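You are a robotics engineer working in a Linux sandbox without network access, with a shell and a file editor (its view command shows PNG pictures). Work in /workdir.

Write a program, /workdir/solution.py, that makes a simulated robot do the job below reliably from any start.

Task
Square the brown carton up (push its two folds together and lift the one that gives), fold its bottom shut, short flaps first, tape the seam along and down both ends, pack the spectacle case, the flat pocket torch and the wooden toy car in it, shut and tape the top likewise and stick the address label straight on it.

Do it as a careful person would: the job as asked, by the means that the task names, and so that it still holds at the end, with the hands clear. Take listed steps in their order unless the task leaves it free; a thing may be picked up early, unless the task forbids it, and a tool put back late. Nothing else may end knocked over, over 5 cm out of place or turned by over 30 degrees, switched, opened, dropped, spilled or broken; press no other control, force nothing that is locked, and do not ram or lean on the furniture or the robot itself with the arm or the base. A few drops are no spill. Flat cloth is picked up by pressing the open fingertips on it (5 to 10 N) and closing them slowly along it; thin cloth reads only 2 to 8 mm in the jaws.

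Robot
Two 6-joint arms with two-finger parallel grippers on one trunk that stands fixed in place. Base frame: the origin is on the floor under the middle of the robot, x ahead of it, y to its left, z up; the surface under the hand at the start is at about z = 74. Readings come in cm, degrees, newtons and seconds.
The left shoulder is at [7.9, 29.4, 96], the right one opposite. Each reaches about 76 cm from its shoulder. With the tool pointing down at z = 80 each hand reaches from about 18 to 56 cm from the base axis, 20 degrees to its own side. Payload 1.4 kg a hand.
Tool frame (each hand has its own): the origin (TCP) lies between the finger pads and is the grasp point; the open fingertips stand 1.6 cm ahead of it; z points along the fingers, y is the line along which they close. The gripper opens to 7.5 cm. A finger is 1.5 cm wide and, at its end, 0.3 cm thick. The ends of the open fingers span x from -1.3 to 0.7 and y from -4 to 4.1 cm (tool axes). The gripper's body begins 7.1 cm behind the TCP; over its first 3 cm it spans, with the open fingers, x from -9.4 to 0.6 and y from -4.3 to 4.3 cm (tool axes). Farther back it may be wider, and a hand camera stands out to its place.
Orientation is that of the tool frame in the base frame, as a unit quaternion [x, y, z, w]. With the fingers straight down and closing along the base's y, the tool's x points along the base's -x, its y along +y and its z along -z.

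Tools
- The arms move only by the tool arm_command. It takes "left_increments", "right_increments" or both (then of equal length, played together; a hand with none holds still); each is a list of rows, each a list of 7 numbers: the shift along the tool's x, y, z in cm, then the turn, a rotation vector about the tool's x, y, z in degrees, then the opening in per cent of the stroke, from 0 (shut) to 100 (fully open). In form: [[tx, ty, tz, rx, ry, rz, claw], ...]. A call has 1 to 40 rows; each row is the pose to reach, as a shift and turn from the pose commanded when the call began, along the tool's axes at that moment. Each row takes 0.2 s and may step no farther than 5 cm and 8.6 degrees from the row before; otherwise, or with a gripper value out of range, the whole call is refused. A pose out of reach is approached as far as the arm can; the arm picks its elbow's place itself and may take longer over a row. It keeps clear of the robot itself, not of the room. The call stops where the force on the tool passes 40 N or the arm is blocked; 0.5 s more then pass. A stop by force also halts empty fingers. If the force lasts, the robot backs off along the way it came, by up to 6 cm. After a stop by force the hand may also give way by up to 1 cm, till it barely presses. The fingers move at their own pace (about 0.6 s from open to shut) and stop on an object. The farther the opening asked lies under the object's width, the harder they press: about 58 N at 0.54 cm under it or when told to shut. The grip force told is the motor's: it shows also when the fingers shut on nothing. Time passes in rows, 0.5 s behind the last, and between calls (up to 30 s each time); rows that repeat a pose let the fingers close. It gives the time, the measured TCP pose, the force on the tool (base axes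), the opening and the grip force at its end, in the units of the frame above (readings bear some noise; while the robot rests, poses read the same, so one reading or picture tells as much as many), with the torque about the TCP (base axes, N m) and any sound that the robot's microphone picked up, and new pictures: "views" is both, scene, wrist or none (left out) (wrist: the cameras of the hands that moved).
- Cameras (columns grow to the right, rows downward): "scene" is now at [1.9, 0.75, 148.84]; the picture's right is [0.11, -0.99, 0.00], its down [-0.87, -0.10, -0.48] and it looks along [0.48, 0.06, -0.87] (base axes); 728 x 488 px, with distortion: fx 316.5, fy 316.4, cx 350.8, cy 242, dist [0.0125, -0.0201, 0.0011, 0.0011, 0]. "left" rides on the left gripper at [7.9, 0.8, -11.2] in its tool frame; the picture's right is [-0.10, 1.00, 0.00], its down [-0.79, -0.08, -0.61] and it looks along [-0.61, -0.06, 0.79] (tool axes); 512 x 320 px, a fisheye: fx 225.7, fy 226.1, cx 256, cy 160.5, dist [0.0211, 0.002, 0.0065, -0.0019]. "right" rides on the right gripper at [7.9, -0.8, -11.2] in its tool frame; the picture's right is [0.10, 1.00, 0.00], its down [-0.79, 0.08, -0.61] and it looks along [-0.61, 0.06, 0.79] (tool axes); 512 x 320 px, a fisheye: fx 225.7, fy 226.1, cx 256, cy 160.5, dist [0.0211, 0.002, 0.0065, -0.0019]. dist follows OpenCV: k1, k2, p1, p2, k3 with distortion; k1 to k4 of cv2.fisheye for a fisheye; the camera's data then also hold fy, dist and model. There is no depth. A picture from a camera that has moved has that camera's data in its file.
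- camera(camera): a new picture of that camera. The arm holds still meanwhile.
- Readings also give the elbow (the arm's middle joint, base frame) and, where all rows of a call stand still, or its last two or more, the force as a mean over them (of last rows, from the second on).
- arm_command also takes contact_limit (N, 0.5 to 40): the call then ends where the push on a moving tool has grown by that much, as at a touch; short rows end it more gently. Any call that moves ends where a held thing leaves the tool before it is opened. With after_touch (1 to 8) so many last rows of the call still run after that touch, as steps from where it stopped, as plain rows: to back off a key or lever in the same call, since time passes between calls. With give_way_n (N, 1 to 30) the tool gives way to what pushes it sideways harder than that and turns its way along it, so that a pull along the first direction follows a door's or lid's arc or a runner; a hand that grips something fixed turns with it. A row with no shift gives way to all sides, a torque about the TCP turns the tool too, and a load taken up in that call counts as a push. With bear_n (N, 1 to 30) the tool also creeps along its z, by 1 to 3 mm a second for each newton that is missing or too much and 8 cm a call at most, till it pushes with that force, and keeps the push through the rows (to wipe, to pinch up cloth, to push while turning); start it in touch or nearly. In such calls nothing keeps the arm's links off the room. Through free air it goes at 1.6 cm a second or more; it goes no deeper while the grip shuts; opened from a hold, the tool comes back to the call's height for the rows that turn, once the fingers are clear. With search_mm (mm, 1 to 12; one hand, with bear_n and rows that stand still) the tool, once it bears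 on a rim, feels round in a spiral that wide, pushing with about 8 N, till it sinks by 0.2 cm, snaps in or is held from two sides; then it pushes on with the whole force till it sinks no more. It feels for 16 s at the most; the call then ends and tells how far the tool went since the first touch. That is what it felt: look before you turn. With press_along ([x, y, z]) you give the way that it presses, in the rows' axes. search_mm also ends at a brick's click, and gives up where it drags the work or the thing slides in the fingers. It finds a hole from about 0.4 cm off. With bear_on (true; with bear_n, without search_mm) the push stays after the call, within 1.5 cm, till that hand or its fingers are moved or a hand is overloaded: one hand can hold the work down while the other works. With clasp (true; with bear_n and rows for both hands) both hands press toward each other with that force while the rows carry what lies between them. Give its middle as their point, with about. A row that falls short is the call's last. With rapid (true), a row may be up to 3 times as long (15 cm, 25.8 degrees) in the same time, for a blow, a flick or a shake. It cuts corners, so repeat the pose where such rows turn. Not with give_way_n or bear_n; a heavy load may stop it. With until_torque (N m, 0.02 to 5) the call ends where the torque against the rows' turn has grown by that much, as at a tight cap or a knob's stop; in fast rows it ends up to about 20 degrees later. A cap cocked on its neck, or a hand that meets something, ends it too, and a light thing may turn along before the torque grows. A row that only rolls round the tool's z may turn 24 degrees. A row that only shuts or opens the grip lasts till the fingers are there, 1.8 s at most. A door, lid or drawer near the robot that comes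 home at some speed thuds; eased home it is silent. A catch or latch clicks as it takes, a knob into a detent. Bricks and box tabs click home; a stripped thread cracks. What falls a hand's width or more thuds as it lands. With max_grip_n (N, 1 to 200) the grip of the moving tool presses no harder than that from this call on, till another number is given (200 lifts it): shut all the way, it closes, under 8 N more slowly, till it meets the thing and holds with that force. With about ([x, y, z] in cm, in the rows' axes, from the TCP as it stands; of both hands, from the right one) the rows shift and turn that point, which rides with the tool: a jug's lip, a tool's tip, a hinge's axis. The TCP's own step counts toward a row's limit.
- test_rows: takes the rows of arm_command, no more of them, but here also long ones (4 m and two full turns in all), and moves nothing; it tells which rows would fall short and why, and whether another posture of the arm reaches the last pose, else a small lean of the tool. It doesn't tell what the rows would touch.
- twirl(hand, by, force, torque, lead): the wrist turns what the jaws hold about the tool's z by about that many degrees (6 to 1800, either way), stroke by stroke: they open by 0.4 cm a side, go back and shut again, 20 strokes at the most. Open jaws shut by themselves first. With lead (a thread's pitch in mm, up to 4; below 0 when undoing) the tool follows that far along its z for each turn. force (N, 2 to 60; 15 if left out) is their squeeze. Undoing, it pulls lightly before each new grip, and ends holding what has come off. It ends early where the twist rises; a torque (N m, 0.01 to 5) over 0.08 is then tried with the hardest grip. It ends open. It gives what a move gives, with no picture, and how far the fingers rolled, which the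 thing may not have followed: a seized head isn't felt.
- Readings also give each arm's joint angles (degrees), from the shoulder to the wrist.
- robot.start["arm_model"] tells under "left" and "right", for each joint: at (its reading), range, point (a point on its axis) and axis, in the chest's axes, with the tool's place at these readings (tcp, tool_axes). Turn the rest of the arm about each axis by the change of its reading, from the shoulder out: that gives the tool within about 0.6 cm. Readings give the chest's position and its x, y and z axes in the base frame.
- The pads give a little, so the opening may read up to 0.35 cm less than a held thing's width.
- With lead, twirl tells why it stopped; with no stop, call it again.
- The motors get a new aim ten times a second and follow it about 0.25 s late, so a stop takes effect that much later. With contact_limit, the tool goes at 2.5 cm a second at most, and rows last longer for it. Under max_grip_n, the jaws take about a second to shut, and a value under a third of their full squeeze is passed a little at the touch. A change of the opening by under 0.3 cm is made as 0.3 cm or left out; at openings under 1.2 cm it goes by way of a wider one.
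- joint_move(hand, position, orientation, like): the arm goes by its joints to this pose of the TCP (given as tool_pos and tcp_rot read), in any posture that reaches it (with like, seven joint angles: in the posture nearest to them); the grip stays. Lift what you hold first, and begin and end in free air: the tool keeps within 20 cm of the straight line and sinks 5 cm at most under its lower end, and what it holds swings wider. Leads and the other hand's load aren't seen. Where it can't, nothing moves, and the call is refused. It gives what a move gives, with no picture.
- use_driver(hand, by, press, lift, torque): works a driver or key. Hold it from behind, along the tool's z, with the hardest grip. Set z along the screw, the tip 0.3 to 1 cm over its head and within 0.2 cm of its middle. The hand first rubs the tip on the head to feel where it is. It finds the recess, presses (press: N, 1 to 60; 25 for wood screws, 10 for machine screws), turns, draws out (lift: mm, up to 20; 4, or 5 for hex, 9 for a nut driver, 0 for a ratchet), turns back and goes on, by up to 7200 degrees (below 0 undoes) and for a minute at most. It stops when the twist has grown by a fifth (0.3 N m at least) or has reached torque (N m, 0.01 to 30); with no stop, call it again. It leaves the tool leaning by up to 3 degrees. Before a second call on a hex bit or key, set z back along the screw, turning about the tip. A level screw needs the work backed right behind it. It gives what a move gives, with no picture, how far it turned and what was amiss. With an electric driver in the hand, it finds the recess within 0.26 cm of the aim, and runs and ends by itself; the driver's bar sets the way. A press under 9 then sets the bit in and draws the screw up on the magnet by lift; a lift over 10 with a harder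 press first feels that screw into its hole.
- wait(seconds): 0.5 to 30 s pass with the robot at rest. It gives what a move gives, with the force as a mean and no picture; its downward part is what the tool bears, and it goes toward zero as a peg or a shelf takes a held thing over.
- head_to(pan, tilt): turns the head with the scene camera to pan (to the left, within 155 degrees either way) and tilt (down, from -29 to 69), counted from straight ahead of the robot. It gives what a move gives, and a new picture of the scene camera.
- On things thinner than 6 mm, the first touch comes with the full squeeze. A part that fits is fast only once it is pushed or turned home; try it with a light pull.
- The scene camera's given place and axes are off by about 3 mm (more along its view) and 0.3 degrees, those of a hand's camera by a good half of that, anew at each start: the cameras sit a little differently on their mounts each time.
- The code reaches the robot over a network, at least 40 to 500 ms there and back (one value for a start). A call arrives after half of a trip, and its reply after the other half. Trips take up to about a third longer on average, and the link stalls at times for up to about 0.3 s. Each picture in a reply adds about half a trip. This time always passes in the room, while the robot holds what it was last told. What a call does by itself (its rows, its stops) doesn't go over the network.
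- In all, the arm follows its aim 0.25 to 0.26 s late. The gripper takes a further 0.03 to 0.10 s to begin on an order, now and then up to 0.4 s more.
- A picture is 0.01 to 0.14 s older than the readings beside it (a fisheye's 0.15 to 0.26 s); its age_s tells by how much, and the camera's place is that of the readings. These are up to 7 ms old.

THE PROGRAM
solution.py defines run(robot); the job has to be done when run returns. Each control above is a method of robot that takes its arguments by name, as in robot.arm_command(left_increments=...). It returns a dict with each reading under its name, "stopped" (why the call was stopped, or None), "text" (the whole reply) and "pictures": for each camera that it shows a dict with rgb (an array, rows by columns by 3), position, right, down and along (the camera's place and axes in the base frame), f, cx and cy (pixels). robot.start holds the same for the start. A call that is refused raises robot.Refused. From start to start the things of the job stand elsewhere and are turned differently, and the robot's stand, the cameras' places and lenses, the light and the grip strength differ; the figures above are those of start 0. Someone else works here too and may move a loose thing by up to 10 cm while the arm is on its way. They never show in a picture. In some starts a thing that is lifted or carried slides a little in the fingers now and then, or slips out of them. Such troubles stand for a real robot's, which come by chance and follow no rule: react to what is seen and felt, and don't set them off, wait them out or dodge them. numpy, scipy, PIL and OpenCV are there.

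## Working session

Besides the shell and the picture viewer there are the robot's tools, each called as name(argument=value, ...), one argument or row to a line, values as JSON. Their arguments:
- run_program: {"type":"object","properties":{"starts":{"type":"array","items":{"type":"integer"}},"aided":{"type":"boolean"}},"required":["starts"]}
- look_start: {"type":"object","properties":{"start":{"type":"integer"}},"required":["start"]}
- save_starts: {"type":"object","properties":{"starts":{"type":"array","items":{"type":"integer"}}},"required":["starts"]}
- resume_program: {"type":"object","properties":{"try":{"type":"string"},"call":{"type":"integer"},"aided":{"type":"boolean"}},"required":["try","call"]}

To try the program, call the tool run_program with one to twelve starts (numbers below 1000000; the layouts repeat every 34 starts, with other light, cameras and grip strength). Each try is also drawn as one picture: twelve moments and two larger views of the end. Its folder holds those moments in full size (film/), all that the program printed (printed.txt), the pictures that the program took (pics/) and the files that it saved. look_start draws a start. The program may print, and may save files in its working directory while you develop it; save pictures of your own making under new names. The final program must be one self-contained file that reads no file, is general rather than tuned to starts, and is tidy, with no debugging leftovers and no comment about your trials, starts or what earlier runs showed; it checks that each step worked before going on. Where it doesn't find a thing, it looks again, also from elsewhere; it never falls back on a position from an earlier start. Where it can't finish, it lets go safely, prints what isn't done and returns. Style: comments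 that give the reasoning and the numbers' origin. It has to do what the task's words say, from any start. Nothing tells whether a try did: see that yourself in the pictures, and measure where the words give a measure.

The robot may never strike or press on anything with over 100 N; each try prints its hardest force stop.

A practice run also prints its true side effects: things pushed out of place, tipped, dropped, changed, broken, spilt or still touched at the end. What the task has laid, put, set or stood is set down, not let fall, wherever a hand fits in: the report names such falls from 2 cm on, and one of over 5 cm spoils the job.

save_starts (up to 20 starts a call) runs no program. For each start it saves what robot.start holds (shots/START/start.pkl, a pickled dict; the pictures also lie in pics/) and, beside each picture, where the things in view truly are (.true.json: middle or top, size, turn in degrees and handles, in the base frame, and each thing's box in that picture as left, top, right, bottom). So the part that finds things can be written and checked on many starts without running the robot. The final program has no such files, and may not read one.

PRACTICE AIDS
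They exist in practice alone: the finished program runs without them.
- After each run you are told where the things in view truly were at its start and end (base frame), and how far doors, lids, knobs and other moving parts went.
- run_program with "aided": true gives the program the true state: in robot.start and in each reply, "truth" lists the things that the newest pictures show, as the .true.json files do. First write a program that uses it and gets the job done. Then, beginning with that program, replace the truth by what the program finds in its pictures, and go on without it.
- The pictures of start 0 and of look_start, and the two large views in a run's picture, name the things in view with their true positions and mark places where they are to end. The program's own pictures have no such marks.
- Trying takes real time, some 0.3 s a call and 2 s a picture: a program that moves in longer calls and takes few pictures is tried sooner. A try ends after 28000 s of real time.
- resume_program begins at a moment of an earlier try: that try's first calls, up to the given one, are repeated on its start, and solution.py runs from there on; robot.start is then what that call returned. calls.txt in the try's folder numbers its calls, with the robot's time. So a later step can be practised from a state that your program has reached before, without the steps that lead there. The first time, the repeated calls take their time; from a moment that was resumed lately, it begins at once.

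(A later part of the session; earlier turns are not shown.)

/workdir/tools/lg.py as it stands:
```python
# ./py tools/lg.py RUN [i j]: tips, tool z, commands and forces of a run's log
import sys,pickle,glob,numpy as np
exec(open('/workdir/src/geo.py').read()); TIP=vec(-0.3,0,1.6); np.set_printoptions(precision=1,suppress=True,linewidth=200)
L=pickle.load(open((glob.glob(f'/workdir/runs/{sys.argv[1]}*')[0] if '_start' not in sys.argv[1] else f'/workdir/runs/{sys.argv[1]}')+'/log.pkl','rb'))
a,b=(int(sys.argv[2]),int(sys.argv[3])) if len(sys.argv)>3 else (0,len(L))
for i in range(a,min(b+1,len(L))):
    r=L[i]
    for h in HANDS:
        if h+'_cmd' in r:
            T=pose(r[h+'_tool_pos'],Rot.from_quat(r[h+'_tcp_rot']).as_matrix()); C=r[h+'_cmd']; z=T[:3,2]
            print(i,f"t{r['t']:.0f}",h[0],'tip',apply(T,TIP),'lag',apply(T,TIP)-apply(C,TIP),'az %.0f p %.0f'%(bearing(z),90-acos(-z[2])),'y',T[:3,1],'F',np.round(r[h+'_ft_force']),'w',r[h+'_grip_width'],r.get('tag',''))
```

```bash
cd /workdir; ./py tools/lg.py 079_start3 552 590 | cut -c1-150; ./py tools/lg.py 079_start14 668 690 | cut -c1-150; ./py tools/lg.py 079_start6 533 540 | cut -c1-150;  ./py tools/lg.py 079_start7 722 728 | cut -c1-150
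```

```text
552 t1162 r tip [ 44.2 -66.2  75.2] lag [ 0.8 -0.4  0.8] az 15 p 68 y [ 0.3 -1.   0. ] F [-2.  1.  2.] w 2.18 
553 t1164 r tip [ 43.5 -65.9  74.6] lag [ 0.2 -0.1  0.2] az 17 p 70 y [ 0.3 -1.  -0. ] F [-0. -1.  0.] w 7.49 
554 t1165 r tip [ 43.4 -65.7  79.5] lag [ 0.1  0.1 -0.3] az 18 p 71 y [ 0.3 -1.  -0. ] F [ 1. -1. -0.] w 7.49 
555 t1168 r tip [  9.5 -54.6 102.4] lag [ 0.1 -0.2  0.1] az -80 p 80 y [1.  0.1 0. ] F [ 0. -2.  2.] w 7.49 
556 t1174 l tip [  9.4  54.7 102.1] lag [ 0.   0.3 -0.2] az 80 p 80 y [-1.   0.1 -0. ] F [ 1.  1. -0.] w 0.0 
560 t1182 l tip [58.3  8.5 81.7] lag [-0.4  0.   0.2] az -1 p 10 y [0.2 0.  1. ] F [-2.  1.  2.] w 3.99 
562 t1182 l tip [58.7  8.3 81.7] lag [-0.3 -0.1  0.4] az -0 p 9 y [ 0.2 -0.   1. ] F [-1.  1.  1.] w 3.99 
563 t1184 l tip [62.7  8.4 81.6] lag [-0.3 -0.1  0.4] az -0 p 10 y [0.2 0.  1. ] F [-1.  0. -0.] w 3.99 
564 t1186 l tip [62.6  8.4 81.4] lag [-0.4 -0.1  0.2] az -0 p 10 y [ 0.2 -0.   1. ] F [-3.  1.  1.] w 0.0 
565 t1188 l tip [63.3  8.2 88.6] lag [-0.3 -0.2  0.1] az -1 p 10 y [0.2 0.  1. ] F [ 0.  0. -1.] w 0.0 
566 t1191 l tip [ 43.  -13.6  94.8] lag [-0.3  0.1  0. ] az -50 p 19 y [ 0.2 -0.3  0.9] F [ 1. -3. -0.] w 0.0 
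568 t1193 l tip [ 43.2 -13.6  88.9] lag [-0.5  0.1  0.1] az -51 p 20 y [ 0.2 -0.3  0.9] F [-1.  0.  1.] w 0.0 
569 t1194 l tip [ 43.3 -13.5  85.7] lag [-0.5  0.1  0. ] az -51 p 20 y [ 0.2 -0.3  0.9] F [-2.  1.  1.] w 0.0 
571 t1199 r tip [ 47.7 -19.3  89.8] lag [-0.2 -0.1  0. ] az 100 p 61 y [ 1.   0.2 -0. ] F [0. 0. 1.] w 0.0 
572 t1200 r tip [ 48.1 -19.1  86.4] lag [-0.1 -0.1  0.1] az 100 p 60 y [ 1.   0.2 -0. ] F [ 0. -0.  1.] w 0.0 
573 t1201 r tip [ 48.1 -19.1  86.1] lag [-0.1 -0.1  0.1] az 100 p 60 y [ 1.   0.2 -0. ] F [-1.  0.  0.] w 0.0 
574 t1202 r tip [ 48.1 -19.1  85.9] lag [-0.1 -0.1  0.1] az 100 p 60 y [ 1.   0.2 -0. ] F [0. 0. 0.] w 0.0 
575 t1202 r tip [ 48.1 -19.1  85.6] lag [-0.  -0.1  0.1] az 100 p 60 y [ 1.   0.2 -0. ] F [1. 0. 1.] w 0.0 
576 t1203 r tip [ 48.1 -19.1  85.4] lag [-0.1 -0.1  0.1] az 100 p 60 y [ 1.   0.2 -0. ] F [-0.  0.  1.] w 0.0 
577 t1204 r tip [ 48.1 -19.1  85. ] lag [-0.  -0.1  0. ] az 100 p 60 y [ 1.   0.2 -0. ] F [0. 0. 0.] w 0.0 
578 t1205 r tip [ 48.1 -19.1  84.9] lag [-0.  -0.1  0.1] az 100 p 60 y [ 1.   0.2 -0. ] F [-1.  0.  1.] w 0.0 
579 t1206 r tip [ 48.1 -19.1  84.8] lag [-0.  -0.1  0.2] az 100 p 59 y [ 1.   0.2 -0. ] F [-0. -1.  3.] w 0.0 
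580 t1207 r tip [ 48.1 -18.9  84.7] lag [-0.   0.1  0.4] az 99 p 58 y [1.  0.2 0. ] F [ 2. -2.  6.] w 0.0 
581 t1208 l tip [ 43.4 -13.6  85.7] lag [-0.5  0.1  0.1] az -51 p 20 y [ 0.2 -0.3  0.9] F [ 0. -1.  0.] w 1.19 
582 t1211 l tip [39.  -8.4 90.8] lag [-0.4 -0.2  0.1] az -52 p 20 y [ 0.2 -0.3  0.9] F [ 2. -2. -1.] w 1.19 
583 t1214 l tip [ 33.7 -15.   89.5] lag [-0.4 -0.   0.2] az -52 p 35 y [0.8 0.6 0. ] F [-1.  2.  0.] w 0.0 
584 t1217 l tip [ 33.  -13.4  82.9] lag [ 0.4 -1.6  2.2] az -51 p 40 y [0.8 0.6 0. ] F [-7.  9. 18.] w 0.0 
668 t1373 r tip [ 51.6 -20.6  85.1] lag [ 0.2 -0.1  0.2] az 80 p 60 y [ 1.  -0.2  0. ] F [-2.  0.  0.] w 0.0 
669 t1374 r tip [ 51.6 -20.6  84.8] lag [ 0.2 -0.1  0.2] az 80 p 60 y [ 1.  -0.2  0. ] F [0. 1. 2.] w 0.0 
670 t1374 r tip [ 51.6 -20.6  84.6] lag [ 0.2 -0.1  0.3] az 79 p 60 y [ 1.  -0.2  0. ] F [ 2. -0.  1.] w 0.0 
671 t1375 r tip [ 51.6 -20.5  84.5] lag [0.2 0.  0.4] az 79 p 60 y [ 1.  -0.2  0. ] F [ 0. -0.  3.] w 0.0 
672 t1376 r tip [ 51.7 -20.4  84.5] lag [0.3 0.1 0.6] az 79 p 59 y [ 1.  -0.2  0. ] F [-0.  0.  3.] w 0.0 
673 t1377 r tip [ 51.8 -20.3  84.4] lag [0.4 0.2 0.7] az 79 p 58 y [ 1.  -0.2  0. ] F [-2. -1.  4.] w 0.0 
674 t1378 r tip [ 51.8 -20.2  84.4] lag [0.3 0.3 1. ] az 79 p 58 y [ 1.  -0.2  0. ] F [ 0. -2.  7.] w 0.0 
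675 t1379 l tip [ 47.2 -15.1  85.7] lag [ 0.6 -0.1  0.2] az -49 p 20 y [ 0.2 -0.3  0.9] F [-1.  1.  1.] w 1.21 
676 t1382 l tip [ 42.5 -10.   90.7] lag [ 0.4 -0.4  0.2] az -50 p 20 y [ 0.2 -0.3  0.9] F [ 1. -1.  0.] w 1.21 
677 t1385 l tip [ 38.2 -17.   89.5] lag [ 0.5 -0.3  0.2] az -49 p 34 y [0.8 0.7 0. ] F [0. 1. 1.] w 0.0 
678 t1388 l tip [ 37.5 -16.2  83.8] lag [ 2.4 -2.9  3.3] az -49 p 36 y [0.8 0.7 0. ] F [ 1.  1. 10.] w 0.0 
679 t1390 l tip [ 37.6 -16.   83.4] lag [ 3.9 -4.7  5. ] az -49 p 37 y [0.8 0.7 0. ] F [-0.  0. 16.] w 0.0 
680 t1391 l tip [ 37.3 -16.1  83.1] lag [ 4.3 -5.3  5.3] az -49 p 37 y [ 0.8  0.7 -0. ] F [-1. -0. 18.] w 0.0 
533 t1263 l tip [  9.7  54.5 102.2] lag [ 0.3  0.1 -0.1] az 80 p 80 y [-1.   0.1 -0. ] F [0. 2. 1.] w 0.0 
537 t1277 l tip [52.1 -4.6 87.3] lag [0.4 0.6 5.8] az -2 p -10 y [-0.2  0.2  1. ] F [-1.  9. 29.] w 4.01 
538 t1281 l tip [51.5 -4.4 85.8] lag [-0.1  0.8  4.3] az -2 p -9 y [-0.1  0.3  0.9] F [-1.  2.  8.] w 4.01 
722 t1654 l tip [  9.4  54.6 102.4] lag [-0.   0.2  0. ] az 81 p 80 y [-1.   0.1 -0. ] F [-0.  1.  1.] w 0.0 
726 t1669 l tip [62.7  8.3 86.4] lag [1.7 1.4 4.9] az 27 p 0 y [-0.  0.  1.] F [ 4. -4. -2.] w 3.99 
```

View /workdir/runs/079_start3/film.png

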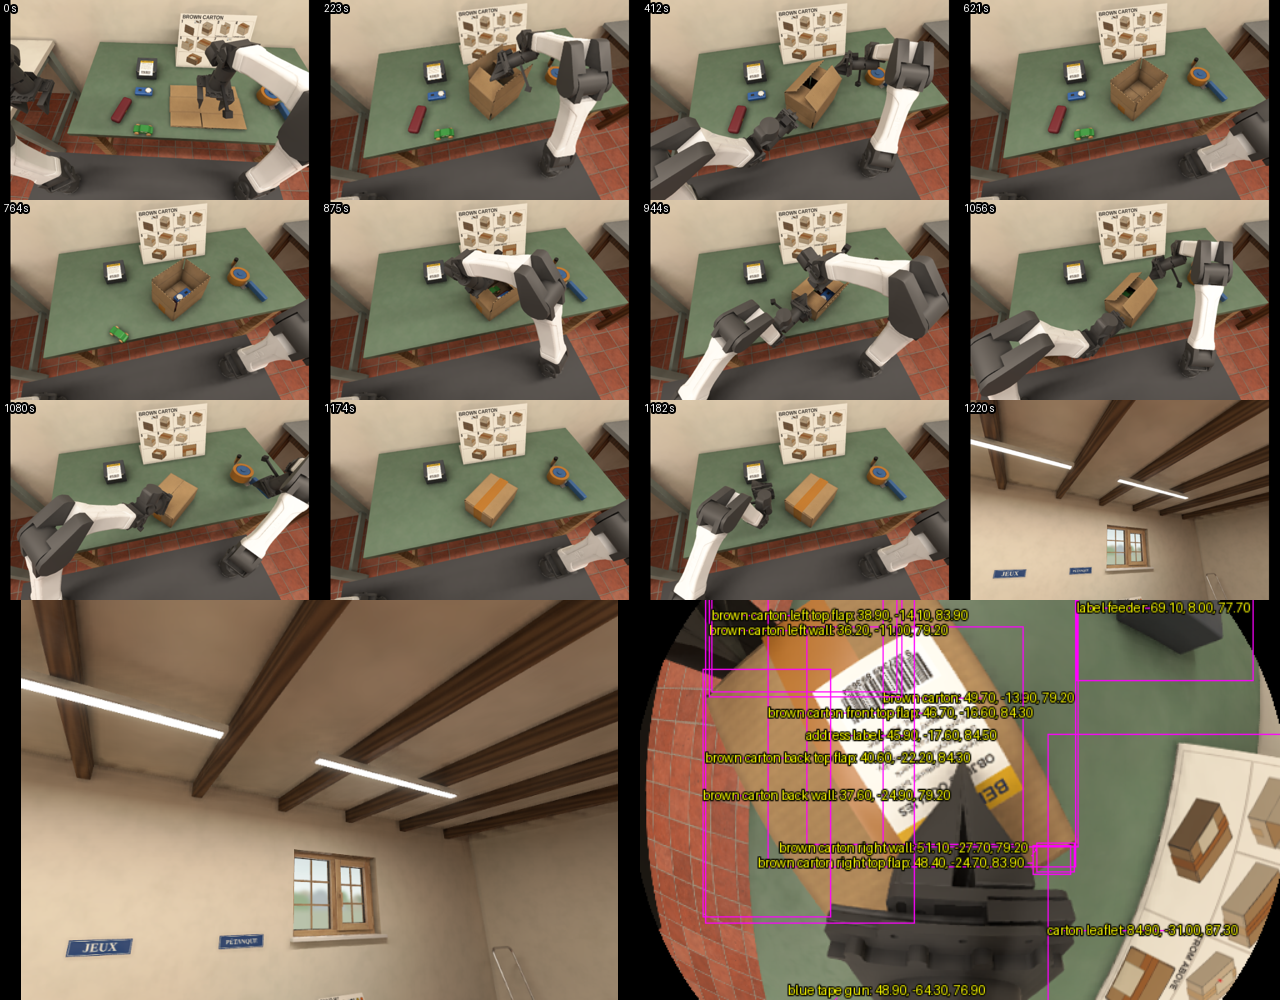

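```bash
cd /workdir; grep -v '^ *$' runs/079_start20/printed.txt | grep -n -v '^   seen' | cut -c1-150 | tail -75 | cut -d: -f2- | tr '\n' '|' | sed 's/  */ /g' | fold -w 4000; echo; ./py tools/lg.py 079_start20 712 728 | cut -c1-130; cat tools/tr.py
```

```text
== press_long_flaps #285 t601 cpu26| centre 0.4 0.76 -0.3 0.17| wall 292 4.5 0 True| centre -1.2 0.74 -0.4 0.11| centre 0.3 0.89 2.4 0.00| end 328 0 []| end 331 -0.9 []| end 334 0.9 ['rip']| heard 339 rip, snap|== draw_tape #339 t699 cpu28|== tape_seam #350 t726 cpu28|== slide_to #350 t726 cpu35| plan -0.4 clasp the carton ((90, 55, -150), (30, 25, 60)) l work0/ball13@1=2.0 r work0/ball40@1=-0.1| clasp 2.9 lacking 3.7 nearer 0.0 give 0.19| clasp 2.9 lacking 1.2 nearer 0.7 give 0.19| which [np.float64(0.0), np.float64(0.9642857142857143), np.float64(0.0)]|== lay_over #361 t775 cpu43|== stand_up #367 t796 cpu44|== slide_to #373 t807 cpu44|== turn_over #373 t807 cpu44|== moved spectacle case #389 t836 cpu45|#400 t860 r [ 45.5 -25.3 78.7] e [1.5 0.1 0.6] 3 F [-2. 0. 2.] w 5.15 the right forearm leant on something, up to 9 N|#401 t861 r [ 46. -25.3 78.3] e [2. 0.1 0.5] 5 F [-0. -0. 3.] w 5.15 the right forearm leant on something, up to 11 N|#402 t862 r [ 46.3 -25.3 78.2] e [2.3 0.1 0.7] 5 F [-2. -1. 4.] w 5.15 the right forearm leant on something, up to 13 N|#403 t862 r [ 46.4 -25.2 78.1] e [2.3 0.2 0.9] 5 F [-2. -0. 7.] w 5.15 the right forearm leant on something, up to 15 N|#404 t863 r [ 46.3 -25.3 78. ] e [2.3 0.1 1.1] 5 F [-5. -0. 9.] w 5.15 the right forearm leant on something, up to 18 N|#405 t865 r [ 47. -25.2 77.8] e [3. 0.1 0.9] 7 F [-2. 0. 6.] w 6.16 the right forearm leant on something, up to 18 N|#406 t869 r [ 45.8 -22.3 97.3] e [ 0. -0.2 -0.2] 0 F [-0. 0. -1.] w 6.16 the right forearm leant on something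, up to 16 N|== pack_good spectacle case #407 t869 cpu46|== moved flat pocket torch #423 t901 cpu47|== pack_good flat pocket torch #444 t934 cpu48|== moved wooden toy car #460 t964 cpu49|#472 t990 r [ 49.3 -23.6 78.4] e [0.6 0.2 0.6] 2 F [-2. 2. 3.] w 3.38 the right forearm leant on something, up to 5 N|#473 t991 r [ 49.5 -23.5 78.3] e [0.9 0.2 0.7] 2 F [-3. 2. 2.] w 3.38 the right forearm leant on something, up to 6 N|#474 t992 r [ 49.9 -23.4 78. ] e [1.3 0.3 0.8] 3 F [-4. 2. 3.] w 3.38 the right forearm leant on something, up to 8 N|#475 t993 r [ 50.1 -23.4 77.9] e [1.4 0.3 0.9] 3 F [-3. 3. 4.] w 3.38 the right forearm leant on something, up to 9 N|#476 t994 r [ 50.3 -23.4 77.7] e [1.7 0.3 1.1] 4 F [-3. 2. 5.] w 3.38 the right forearm leant on something, up to 11 N|#477 t995 r [ 50.4 -23.4 77.6] e [1.8 0.4 1.3] 4 F [-5. 2. 7.] w 3.38 the right forearm leant on something, up to 13 N|#478 t996 r [ 50.4 -23.5 77.4] e [1.7 0.3 1.1] 4 F [-3. 3. 4.] w 4.78 the right forearm leant on something, up to 17 N|#479 t1000 r [ 45.1 -24. 97.3] e [ 0. -0.1 -0.2] 0 F [ 0. 0. -0.] w 4.76 the right forearm leant on something, up to 10 N|== pack_good wooden toy car #480 t1000 cpu49|== slide_to #480 t1000 cpu49|== bend_short_flap #489 t1027 cpu50|== iron_short_flap #496 t1052 cpu51|== bend_short_flap #510 t1089 cpu53|== iron_short_flap #516 t1113 cpu54|== spread_near_flap #531 t1144 cpu56| plan -0.8 hold the short flaps (0, 20, 3) r work7/ball30@3=-0.4|== hold_short_flaps #535 t1155 cpu56|== finish_long_flap #558 t1198 cpu57|== slide_to #558 t1198 cpu57|== finish_long_flap #586 t1247 cpu58|== shut_end #587 t1254 cpu58| clasp 1.4 lacking 5.7 nearer 0.0 give 0.23| clasp 1.4 lacking -1.0 nearer 0.7 give 0.23| clasp 1.8 lacking 5.3 nearer 0.0 give 0.27| clasp 1.8 lacking -0.4 nearer 0.7 give 0.27|==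 slide_to #605 t1290 cpu60| dark 30 194 jut 0 109|== press_long_flaps #618 t1312 cpu61| centre 0.7 0.67 0.1 0.11| heard 625 snap, rip| wall 625 4.5 0 True| centre -0.5 0.73 0.1 0.10| centre 0.4 0.81 -0.4 0.11| end 660 0 ['rip']| heard 663 snap|== draw_tape #664 t1397 cpu62|== tape_seam #675 t1424 cpu63| label -6.1 2.3 -1.0 0.0 0.0 true yaw -33 tilt 83 z[74.0, 85.3]| label -0.2 8.3 1.2 0.0 0.0 true yaw -33 tilt 83 z[74.0, 85.3]| label -6.2 2.2 -1.3 0.0 0.0 true yaw -33 tilt 83 z[74.0, 85.3]| label -6.1 2.1 -0.1 0.0 0.0 true yaw -32 tilt 83 z[74.0, 85.3]| label -6.1 2.2 -0.3 0.0 0.0 true yaw -32 tilt 83 z[74.0, 85.3]|FAILED Missed('the label does not 
show on the carton') ['stick_label:2596', 'lay_label:2583']|
712 t1502 l tip [55.9 16.7 81.7] lag [-0.  -0.   0.2] az 15 p 10 y [0.2 0.1 1. ] F [-1.  0.  1.] w 4.0 
714 t1503 l tip [55.9 16.7 81.4] lag [-0.1  0.   0.1] az 15 p 10 y [0.2 0.  1. ] F [-1.  0.  2.] w 4.0 
715 t1504 l tip [59.9 17.8 81.9] lag [-0.   0.1  0.3] az 15 p 9 y [0.2 0.  1. ] F [-2.  1.  2.] w 4.0 
716 t1506 l tip [59.9 17.8 81.8] lag [-0.   0.1  0.3] az 15 p 9 y [0.2 0.  1. ] F [ 0. -1.  0.] w 0.0 
717 t1508 l tip [60.8 18.  88.4] lag [-0.   0.1 -0.1] az 15 p 10 y [0.2 0.  1. ] F [ 1. -1. -1.] w 0.0 
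718 t1512 l tip [ 45.2 -13.6  94.7] lag [ 0.   0.2 -0.1] az -47 p 20 y [ 0.2 -0.2  0.9] F [ 1. -2. -1.] w 0.0 
720 t1514 l tip [ 45.1 -13.8  88.8] lag [ 0.   0.2 -0. ] az -47 p 20 y [ 0.2 -0.3  0.9] F [-0.  0.  1.] w 0.0 
721 t1516 l tip [ 45.1 -14.   86.5] lag [ 0.1 -0.   0.7] az -47 p 19 y [ 0.2 -0.2  0.9] F [-1. -0.  2.] w 0.0 
723 t1517 l tip [ 45.  -13.7  94.6] lag [-0.1  0.1 -0.2] az -47 p 20 y [ 0.2 -0.2  0.9] F [ 0. -0. -2.] w 0.0 
724 t1524 l tip [  9.4  54.5 102.4] lag [-0.   0.2  0. ] az 83 p 80 y [-1.   0.1  0. ] F [-1. -2. -1.] w 0.0 
726 t1531 l tip [56.  16.6 81.6] lag [0.  0.  0.1] az 15 p 10 y [0.2 0.  1. ] F [-2. -0.  2.] w 4.0 
728 t1532 l tip [56.  16.7 81.5] lag [0.  0.  0.1] az 15 p 10 y [0.2 0.  1. ] F [0. 0. 0.] w 4.0 
# ./py tools/tr.py RUN [i j]: carton truth at each scene picture
import sys,pickle,glob
L=pickle.load(open((glob.glob(f'/workdir/runs/{sys.argv[1]}*')[0] if '_start' not in sys.argv[1] else f'/workdir/runs/{sys.argv[1]}')+'/log.pkl','rb'))
a,b=(int(sys.argv[2]),int(sys.argv[3])) if len(sys.argv)>3 else (0,len(L))
for i in range(a,min(b+1,len(L))):
    t={x['name'].replace('brown carton ',''):x for x in L[i].get('truth') or []}
    c=t.get('brown carton'); g=lambda k:round(t[k]['now']) if k in t else '-'
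    if len(sys.argv)>4:
        for n in sys.argv[4:]:
            for k,x in t.items():
                if n in k: print(i,k,x.get('centre'),x.get('yaw'),x.get('tilt'))
    elif c and 'left_cmd' not in L[i] and 'right_cmd' not in L[i]: print(i,c.get('centre'),c.get('yaw'),c.get('tilt'),'walls',*[g(k+' wall') for k in('left','back','right')],'bot',*[g(k+' bottom flap') for k in('left','right','front','back')],'top',*[g(k+' top flap') for k in('left','right','front','back')],L[i].get('tag',''))
```

View /workdir/runs/079_start20/film.png

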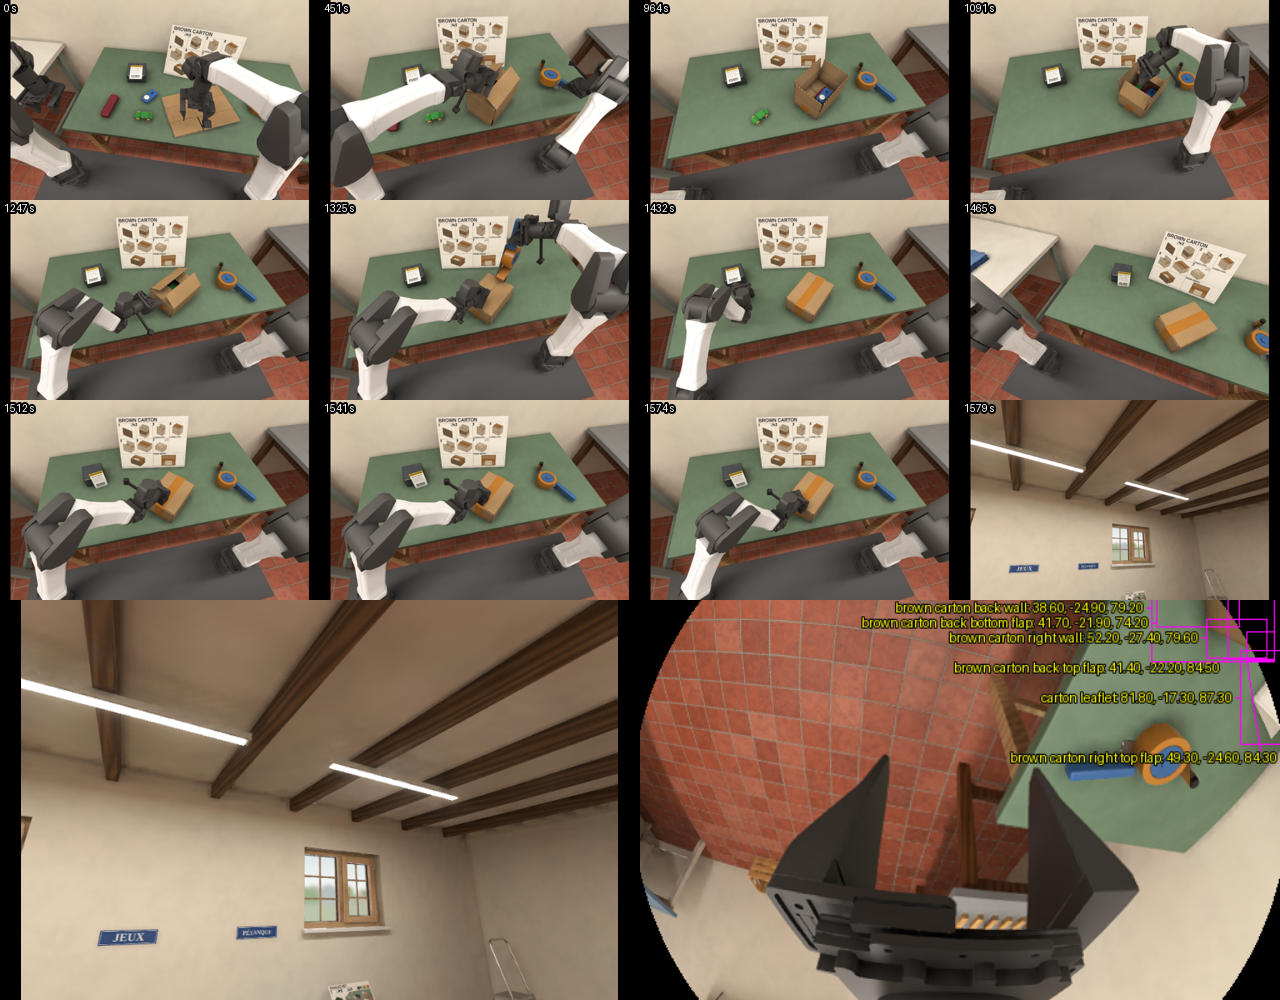

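```bash
cd /workdir; ./py tools/lg.py 079_start20 676 690 | cut -c1-130; ./py tools/tr.py 079_start20 676 690 label | cut -c1-100;  ./py tools/tr.py 079_start3 558 570 address | cut -c1-100; ./py tools/lg.py 079_start14 648 660 | cut -c1-130; ./py tools/tr.py 079_start14 648 661 address | cut -c1-100; sed -n '/^LABEL/,$p' src/see.py
```

```text
677 t1431 l tip [59.8 20.7 81.3] lag [-0.1  0.  -0.2] az 8 p 10 y [0.2 0.  1. ] F [-3. -0.  2.] w 4.0 
679 t1433 l tip [59.9 20.7 81.5] lag [-0.1  0.  -0.2] az 8 p 10 y [0.2 0.  1. ] F [ 1. -0.  0.] w 4.0 
680 t1434 l tip [64.  21.2 82.1] lag [-0.1  0.   0.2] az 8 p 9 y [0.2 0.  1. ] F [-1.  1.  1.] w 4.0 
681 t1436 l tip [64.  21.2 82.1] lag [-0.1 -0.   0.2] az 8 p 9 y [0.2 0.  1. ] F [-2.  0.  1.] w 0.39 
682 t1437 l tip [64.  21.2 82.3] lag [0.  0.  0.4] az 8 p 9 y [0.2 0.  1. ] F [-0.  1.  2.] w 4.0 
683 t1438 l tip [63.3 21.2 81.3] lag [-0.  0. -0.] az 8 p 11 y [0.2 0.  1. ] F [ 1.  0. -3.] w 4.0 
684 t1439 l tip [63.4 21.2 82.1] lag [0.2 0.  0.8] az 8 p 9 y [0.2 0.  1. ] F [ 0.  1. -0.] w 0.32 
685 t1441 l tip [63.3 21.2 81.8] lag [0.1 0.  0.5] az 8 p 10 y [0.2 0.  1. ] F [0. 0. 0.] w 4.03 
686 t1442 l tip [62.5 21.  81.1] lag [-0.1 -0.1 -0.2] az 8 p 11 y [0.2 0.  1. ] F [ 1.  0. -2.] w 4.03 
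687 t1444 l tip [62.6 21.1 81.5] lag [-0.1  0.   0.3] az 8 p 10 y [0.2 0.  1. ] F [-1.  1.  1.] w 0.0 
688 t1446 l tip [64.8 21.6 88.2] lag [-0.1  0.2 -0.3] az 8 p 10 y [0.2 0.  1. ] F [ 2. -0.  0.] w 0.0 
689 t1450 l tip [ 45.  -13.8  94.7] lag [ 0.   0.2 -0.1] az -47 p 20 y [ 0.2 -0.2  0.9] F [ 2. -2. -1.] w 0.0 
676 address label [67.2, 21.6, 81.5] -82.0 0
677 address label [67.2, 21.6, 81.5] -82.0 0
677 label feeder [69.8, 22.0, 77.7] -82.0 0
678 address label [67.2, 21.6, 81.5] -82.0 0
678 label feeder [69.8, 22.0, 77.7] -82.0 0
679 address label [67.2, 21.6, 81.5] -82.0 0
679 label feeder [69.8, 22.0, 77.7] -82.0 0
680 address label [67.2, 21.6, 81.5] -82.0 0
680 label feeder [69.8, 22.0, 77.7] -82.0 0
681 address label [67.2, 21.6, 81.6] -82.0 0
681 label feeder [69.8, 22.0, 77.7] -82.0 0
682 address label [67.2, 21.6, 81.5] -82.0 0
682 label feeder [69.8, 22.0, 77.7] -82.0 0
683 address label [67.2, 21.6, 81.5] -82.0 0
683 label feeder [69.8, 22.0, 77.7] -82.0 0
684 address label [67.2, 21.6, 81.6] -82.0 0
684 label feeder [69.8, 22.0, 77.7] -82.0 0
685 address label [66.3, 21.5, 81.7] -83.0 18
685 label feeder [69.8, 22.0, 77.7] -82.0 0
686 address label [65.0, 21.3, 81.7] -83.0 31
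686 label feeder [69.8, 22.0, 77.7] -82.0 0
687 address label [63.8, 18.8, 79.7] -76.0 89
687 label feeder [70.3, 22.1, 77.7] -84.0 0
688 address label [64.3, 18.9, 79.7] -79.0 83
688 label feeder [70.3, 22.1, 77.7] -84.0 0
689 address label [64.3, 18.9, 79.7] -79.0 83
690 address label [64.3, 18.9, 79.7] -79.0 83
558 address label [66.5, 8.0, 81.5] -90.0 0
559 address label [66.5, 8.0, 81.5] -90.0 0
560 address label [66.5, 8.0, 81.5] -90.0 0
561 address label [66.5, 8.0, 81.5] -90.0 0
562 address label [66.5, 8.0, 81.5] -90.0 0
563 address label [66.5, 8.0, 81.5] -90.0 0
564 address label [66.5, 8.0, 81.9] -90.0 1
565 address label [66.8, 7.7, 87.3] -90.0 24
566 address label [44.9, -17.0, 92.9] -140.0 33
567 address label [44.9, -17.0, 92.9] -140.0 33
568 address label [45.0, -17.3, 87.1] -140.0 31
569 address label [45.5, -17.6, 85.5] -141.0 10
570 address label [45.5, -17.6, 85.5] -141.0 10
651 t1348 l tip [60.7 23.3 81.9] lag [ 0.3 -0.1  0.4] az 17 p 9 y [0.2 0.1 1. ] F [-1.  0.  2.] w 4.0 
653 t1349 l tip [60.5 23.4 81.5] lag [ 0.3 -0.1  0.4] az 16 p 10 y [0.2 0.  1. ] F [ 1.  0. -1.] w 4.0 
654 t1350 l tip [64.2 24.7 81.8] lag [0.3 0.  0.5] az 17 p 10 y [0.2 0.  1. ] F [-2. -0.  1.] w 4.0 
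655 t1352 l tip [64.1 24.7 81.7] lag [0.2 0.  0.3] az 17 p 10 y [0.2 0.  1. ] F [-1.  0.  1.] w 0.0 
656 t1355 l tip [65.4 24.7 88.8] lag [ 0.2 -0.2  0.3] az 17 p 9 y [0.1 0.1 1. ] F [ 0.  0. -2.] w 0.0 
657 t1359 l tip [ 47.3 -15.3  94.8] lag [ 0.5 -0.1 -0. ] az -48 p 19 y [ 0.2 -0.3  0.9] F [-1.  1. -0.] w 0.0 
659 t1361 l tip [ 46.9 -15.1  89.1] lag [ 0.4 -0.1  0.2] az -50 p 20 y [ 0.2 -0.3  0.9] F [-1. -1.  0.] w 0.0 
660 t1362 l tip [ 47.1 -15.1  85.7] lag [ 0.5 -0.1  0.1] az -50 p 20 y [ 0.2 -0.3  0.9] F [-2.  1.  1.] w 0.0 
648 address label [67.1, 25.5, 81.5] -74.0 0
649 address label [67.1, 25.5, 81.5] -74.0 0
650 address label [67.1, 25.5, 81.5] -74.0 0
651 address label [67.1, 25.5, 81.5] -74.0 0
652 address label [67.1, 25.5, 81.5] -74.0 0
653 address label [67.1, 25.5, 81.5] -74.0 0
654 address label [67.1, 25.5, 81.6] -74.0 0
655 address label [67.3, 25.9, 82.7] -71.0 13
656 address label [68.4, 25.6, 88.8] -71.0 23
657 address label [48.4, -19.0, 93.5] -135.0 31
658 address label [48.4, -19.0, 93.6] -135.0 31
659 address label [47.8, -18.9, 87.8] -136.0 33
660 address label [48.5, -19.2, 86.1] -136.0 14
661 address label [48.5, -19.2, 86.0] -136.0 14
LABEL, FEEDER = (11.4, 7.6), (11.8, 12.0, 7.5)


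def label_solids(T):
    return [prism(T, oblong(*LABEL), 0, 0)]


def feeder_blocks(label):
    return [Block(label @ pose([2.6, 0, -FEEDER[2] / 2]), FEEDER), Block(label, (*LABEL, 0.2))]


def find_label(sight, allowed):
    z = TABLE + FEEDER[2]
    white = sight.mask("grey") & (sight.light > 0.15) & allowed
    head = sight.mask("tape") & grown(white, 6)
    # Closing the mask fills the print in.
    own = ~grown(~grown(white | head, 3), 3)
    for p in sight.blobs(head, z, 2):
        def solids(T):
            return [prism(T @ pose([-4.7, 0, 0]), oblong(*LABEL), FEEDER[2], FEEDER[2])]
        T = sight.search(own * 2.0 - 1, solids, [p], range(0, 360, 10), 0.85)
        if T is not None:
            return T @ pose([-4.7, 0, FEEDER[2]])
    return None


# The leaflet stands like a roof, with x pointing away from the robot: its width, front foot, ridge and back foot.
LEAFLET, FOOT, RIDGE, BACK = 42.0, vec(-10.4, 0, 0), vec(5.3, 0, 26.5), vec(8.9, 0, 0)


def leaflet_solids(T):
    return [apply(T, [p + side * LEAFLET / 2 * Y for side in (-1, 1) for p in (FOOT, RIDGE, BACK)])]


def leaflet_blocks(T):
    return [Block(T @ pose((p + RIDGE) / 2, frame(RIDGE - p, y=Y)), (0.6, LEAFLET, np.linalg.norm(RIDGE - p)))
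            for p in (FOOT, BACK)]


def find_leaflet(sight, allowed):
    own = (sight.mask("grey") & (sight.light > 0.1) | sight.mask("card", "tape")) & allowed
    seeds = sight.blobs(own, TABLE + 3, 150)
    return sight.search(own * 1.0 - sight.mask("table"), leaflet_solids, seeds, range(-40, 41, 10), 0.1)


def upright_blocks(size, T):
    return [Block(T @ pose(size[2] / 2 * Z), size)]


# For each thing: how it is found, its outline for the cameras and its room for the arms. They are looked
# for in this order, since the later ones share colours with the earlier ones.
Kind = namedtuple("Kind", "find solids blocks")
KINDS = {"carton": Kind(find_flat_carton, flat_solids, partial(upright_blocks, (LENGTH + WIDTH, HEIGHT + 2 * FLAP, 1.2))),
         "tape gun": Kind(find_gun, gun_solids, gun_blocks),
         **{name: Kind(partial(find_good, name), partial(good_solids, name), partial(upright_blocks, size))
            for name, (_, size) in GOODS.items()},
         "leaflet": Kind(find_leaflet, leaflet_solids, leaflet_blocks),
         "label": Kind(find_label, label_solids, feeder_blocks)}
```

```bash
cd /workdir; for s in 0 2 3 6 7 8 11 13 14 20; do echo "$s: $(grep -o '^#[0-9]* .*leant on [a-z ]*, up to [0-9]* N' runs/079_start$s/printed.txt | sed 's/ t[0-9].*the \([lr]\)[a-z]* \([a-z]*\) leant on \([a-z ]*\), up to/ \1 \2/' | tr '\n' ';')"; done; ./py tools/tr.py 079_start20 360 480 | cut -c1-130; ./py tools/lg.py 079_start20 396 406 | cut -c1-130
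```

```text
0: 
2: 
3: 
6: 
7: #435 r forearm 6 N;#436 r forearm 8 N;#437 r forearm 10 N;#438 r forearm 12 N;#439 r forearm 15 N;#440 r forearm 18 N;#441 r forearm 20 N;#442 r forearm 21 N;#443 r forearm 17 N;#726 l forearm 12 N;
8: 
11: 
13: #334 r forearm 4 N;
14: 
20: #400 r forearm 9 N;#401 r forearm 11 N;#402 r forearm 13 N;#403 r forearm 15 N;#404 r forearm 18 N;#405 r forearm 18 N;#406 r forearm 16 N;#472 r forearm 5 N;#473 r forearm 6 N;#474 r forearm 8 N;#475 r forearm 9 N;#476 r forearm 11 N;#477 r forearm 13 N;#478 r forearm 17 N;#479 r forearm 10 N;
361 [43.9, -17.9, 90.5] -41.0 180 walls - - - bot - - - - top - - 0 - lay_over
363 [43.9, -17.9, 90.5] -41.0 180 walls 90 90 - bot 90 - 86 87 top -1 1 0 1 
368 [52.6, -18.2, 79.3] -57.0 86 walls 90 90 90 bot 90 90 86 - top -1 1 -10 1 
373 [52.7, -18.3, 79.2] -57.0 86 walls - 90 - bot - - - - top - - - 1 turn_over
375 [52.7, -18.3, 79.2] -57.0 86 walls - 90 - bot - - - - top - - - 1 
382 [52.7, -18.3, 79.2] -57.0 86 walls 90 90 90 bot 90 90 86 87 top -1 - -10 1 
389 [52.7, -18.3, 79.2] -57.0 86 walls - 90 - bot - - - - top - - - 1 moved spectacle case
391 [52.7, -18.3, 79.2] -57.0 86 walls 90 90 90 bot 90 90 86 87 top -1 - -10 1 
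397 [52.7, -18.3, 79.2] -57.0 86 walls 90 90 90 bot 90 - 86 87 top -1 1 -10 1 
407 [51.6, -19.3, 80.3] -53.0 94 walls 90 90 90 bot 90 - 86 87 top -1 -1 -10 1 pack_good spectacle case
410 [51.6, -19.3, 80.3] -53.0 94 walls 90 - - bot 90 90 86 87 top -1 - -10 1 
416 [51.6, -19.3, 80.3] -53.0 94 walls 90 90 90 bot 90 90 86 87 top -1 - -10 1 
423 [51.6, -19.3, 80.3] -53.0 94 walls - 90 - bot - - - - top - - - 1 moved flat pocket torch
425 [51.6, -19.3, 80.3] -53.0 94 walls 90 90 90 bot 90 90 86 87 top -1 - -10 1 
432 [51.6, -19.3, 80.3] -53.0 94 walls 90 90 90 bot 90 - 86 87 top -1 -1 -10 1 
434 [51.6, -19.3, 80.3] -53.0 94 walls 90 90 90 bot 90 - 86 87 top -1 -1 -10 1 
444 [51.8, -19.6, 80.3] -54.0 94 walls 90 90 90 bot 90 - 86 87 top -1 -2 -10 1 pack_good flat pocket torch
447 [51.8, -19.6, 80.3] -54.0 94 walls 90 90 - bot 90 90 86 87 top -1 - -10 1 
453 [51.8, -19.6, 80.3] -54.0 94 walls 90 90 - bot 90 90 86 87 top -1 - -10 1 
460 [51.8, -19.6, 80.3] -54.0 94 walls - 90 - bot - - - - top - - - 1 moved wooden toy car
462 [51.8, -19.6, 80.3] -54.0 94 walls 90 90 90 bot 90 90 86 87 top -1 - -10 1 
468 [51.8, -19.6, 80.3] -54.0 94 walls 90 90 90 bot 90 90 86 87 top -1 -2 -10 1 
480 [52.1, -20.2, 80.2] -55.0 94 walls 90 90 90 bot 90 - 86 87 top -1 1 -10 1 slide_to
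396 t853 r tip [ 46.  -22.4  96. ] lag [-0.1 -0.2  0.1] az 28 p 84 y [0.8 0.6 0.1] F [-3. -0. -2.] w 5.15 
398 t854 r tip [ 46.  -22.3  95.9] lag [-0.1 -0.2  0. ] az 34 p 84 y [0.8 0.5 0.1] F [-3.  0. -2.] w 5.15 
399 t857 r tip [ 46.2 -22.1  84. ] lag [ 0.1 -0.1  0.1] az 70 p 89 y [0.8 0.5 0. ] F [0. 1. 0.] w 5.15 
400 t860 r tip [ 45.6 -25.7  77.1] lag [1.6 0.1 0.6] az -114 p 87 y [ 0.8  0.5 -0. ] F [-2.  0.  2.] w 5.15 
401 t861 r tip [ 46.2 -25.6  76.7] lag [2.1 0.1 0.5] az -86 p 87 y [ 0.8  0.5 -0. ] F [-0. -0.  3.] w 5.15 
402 t862 r tip [ 46.5 -25.6  76.6] lag [2.4 0.1 0.7] az -75 p 87 y [ 0.8  0.5 -0. ] F [-2. -1.  4.] w 5.15 
403 t862 r tip [ 46.5 -25.5  76.5] lag [2.5 0.2 0.9] az -72 p 87 y [ 0.8  0.5 -0. ] F [-2. -0.  7.] w 5.15 
404 t863 r tip [ 46.5 -25.6  76.4] lag [2.5 0.1 1.1] az -73 p 87 y [ 0.8  0.5 -0. ] F [-5. -0.  9.] w 5.15 
405 t865 r tip [ 47.2 -25.6  76.2] lag [3.2 0.1 0.9] az -49 p 86 y [0.8 0.5 0. ] F [-2.  0.  6.] w 6.16 
406 t869 r tip [ 46.1 -22.4  95.7] lag [ 0.  -0.2 -0.2] az 31 p 84 y [0.8 0.5 0.1] F [-0.  0. -1.] w 6.16 
```

```bash
cd /workdir; for s in 0 2 3 6 7 13 14 20; do echo "--- $s: $(grep -E 'centre|wall [0-9]|  end |heard|taping|draw_tape|dark|tape_seam' runs/079_start$s/printed.txt | sed 's/ t[0-9]* cpu[0-9]*//; s/  */ /g; s/centre/c/; s/heard/h/; s/ jut [0-9]* [0-9]*//; s/== draw_tape/DRAWN/; s/== tape_seam/\nOK/' | tr '\n' '|')"; done | cut -c1-1500
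```

```text
--- 0:  dark 4 109| c 2.0 0.86 0.2 0.14| wall 228 4.5 0 False| wall 231 6 0 True| c -1.0 0.80 0.1 0.12| c 0.9 1.04 0.9 0.12| end 266 0 ['rip']| h 268 snap|DRAWN #269||OK #280|
--- 2:  dark 37 76| dark 76 431| dark 0 23| c -0.1 0.81 0.1 0.09| wall 271 4.5 0 True| c -1.1 0.55 -0.1 0.02| c 0.9 0.94 0.6 0.20| end 308 0 []| end 311 -0.9 []| end 314 0.9 []| h 318 snap|DRAWN #319| c 0.2 0.67 -2.2 0.00| wall 360 4.5 0 True| c -0.7 0.63 -2.3 0.00| c 0.2 0.85 -2.5 0.01| end 392 0 []| end 395 -0.9 []| end 398 0.9 []| h 400 snap|DRAWN #401| c -0.2 0.69 -2.0 0.00| wall 430 4.5 0 True| c -0.4 0.69 -1.9 0.00| c 0.2 0.77 -2.9 0.00| end 461 0 []| end 464 -0.9 ['rip']| h 466 snap|DRAWN #467| c 0.3 0.70 -2.3 0.00| wall 496 4.5 0 True| c -0.7 0.61 -2.2 0.01| c 0.3 0.77 -2.7 0.00| end 528 0 []| end 531 -0.9 []| end 534 0.9 []| h 536 snap|DRAWN #537|FAILED Failed('the tape does not cover the seam') ['tape_seam:2316']|
--- 3:  dark 12 246| c -0.3 1.03 0.0 0.16| wall 224 4.5 0 True| c 0.3 0.89 0.0 0.14| c -0.2 0.93 0.3 0.19| end 249 0 ['rip']| h 250 snap|DRAWN #251||OK #262| dark 14 337| c -1.4 0.84 0.1 0.13| wall 519 4.5 0 True| c -0.1 0.82 0.1 0.13| c -0.1 0.91 0.2 0.13| end 545 0 ['rip']| h 546 rip, snap|DRAWN #547||OK #558|
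--- 6:  dark 26 126| c -0.9 0.79 0.1 0.07| wall 217 4.5 0 True| c 0.2 0.79 0.0 0.03| c -0.5 0.67 0.7 0.14| end 243 0 ['rip', 'rip']| h 244 snap|DRAWN #245||OK #256| dark 37 200| c -0.7 0.78 0.2 0.08| wall 496 4.5 0 True| c 0.3 0.72 0.2 0.07| c 0.0 0.80 0.4 0.14| end 522 0 ['rip']| h 523 snap|DRAWN #524||OK #535|
--- 7:  dark 35 72| dark 15 139| c -0.7 0.89 -0.1 0.81| wall 258 4.5 0 True| c -0.9 0.80 0.0 0.75| h 274 snap| c 1.4 0.86 0.3 0.04| end 296 0 ['rip']| h 298 snap|DRAWN #299| c 0.5 0.75 -0.1 0.10| wall 339 4.5 0 True| c -0.8 0.73 -0.1 0.11| c 0.3 0.90 -3.0 0.00| end 371 0 ['rip']| h 373 snap|DRAWN #374||OK #385| dark 3 197| c 0.4 0.63 0.1 0.11| wall 678 4.5 0 True| c -0.6 0.60 0.1 0.11| c 0.6 0.73 0.2 0.16| end 710 0 ['rip']| h 712 snap|DRAWN #713||OK #724|
--- 13:  dark 1 189| c 1.2 0.86 0.0 0.11| wall 219 4.5 0 True| c -0.3 0.86 0.0 0.10| c 0.1 0.91 0.6 0.16| end 248 0 ['rip']| h 249 snap|DRAWN #250||OK #261|
--- 14:  dark 10 143| c -1.0 0.75 -0.6 0.03| wall 237 4.5 0 True| c 0.0 0.69 -0.5 0.03| c -0.4 0.66 0.3 0.03| end 263 0 ['rip']| h 264 snap|DRAWN #265||OK #275| dark 145 230| dark 155 226| dark 22 201| c -1.2 0.74 -0.3 0.06| wall 610 4.5 0 True| c 0.3 0.64 0.2 0.07| c -0.4 0.77 -0.2 0.09| end 636 0 ['rip']| h 638 snap|DRAWN #639||OK #649|
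--- 20:  dark 41 117| dark 30 128| c -1.3 0.67 -0.3 1.47| wall 217 4.5 0 True| c -2.5 1.18 -0.4 1.17| h 239 snap| c 2.1 0.92 0.7 0.39| end 260 0 ['rip']| h 262 snap|DRAWN #263| c 0.4 0.76 -0.3 0.17| wall 292 4.5 0 True| c -1.2 0.74 -0.4 0.11| c 0.3 0.89 2.4 0.00| end 328 0 []| end 331 -0.9 []| end 334 0.9 ['rip']| h 339 rip, snap|DRAWN #339||OK #350| dark 30 194| c 0.7 0.67 0.1 0.11| h 625 snap, rip| wall 625 4.5 0 True| c -0.5 0.73 0.1 0.10| c 0.4 0.81 -0.4 0.11| end 660 0 ['rip']| h 663 snap|DRAWN #664||OK #675|
```

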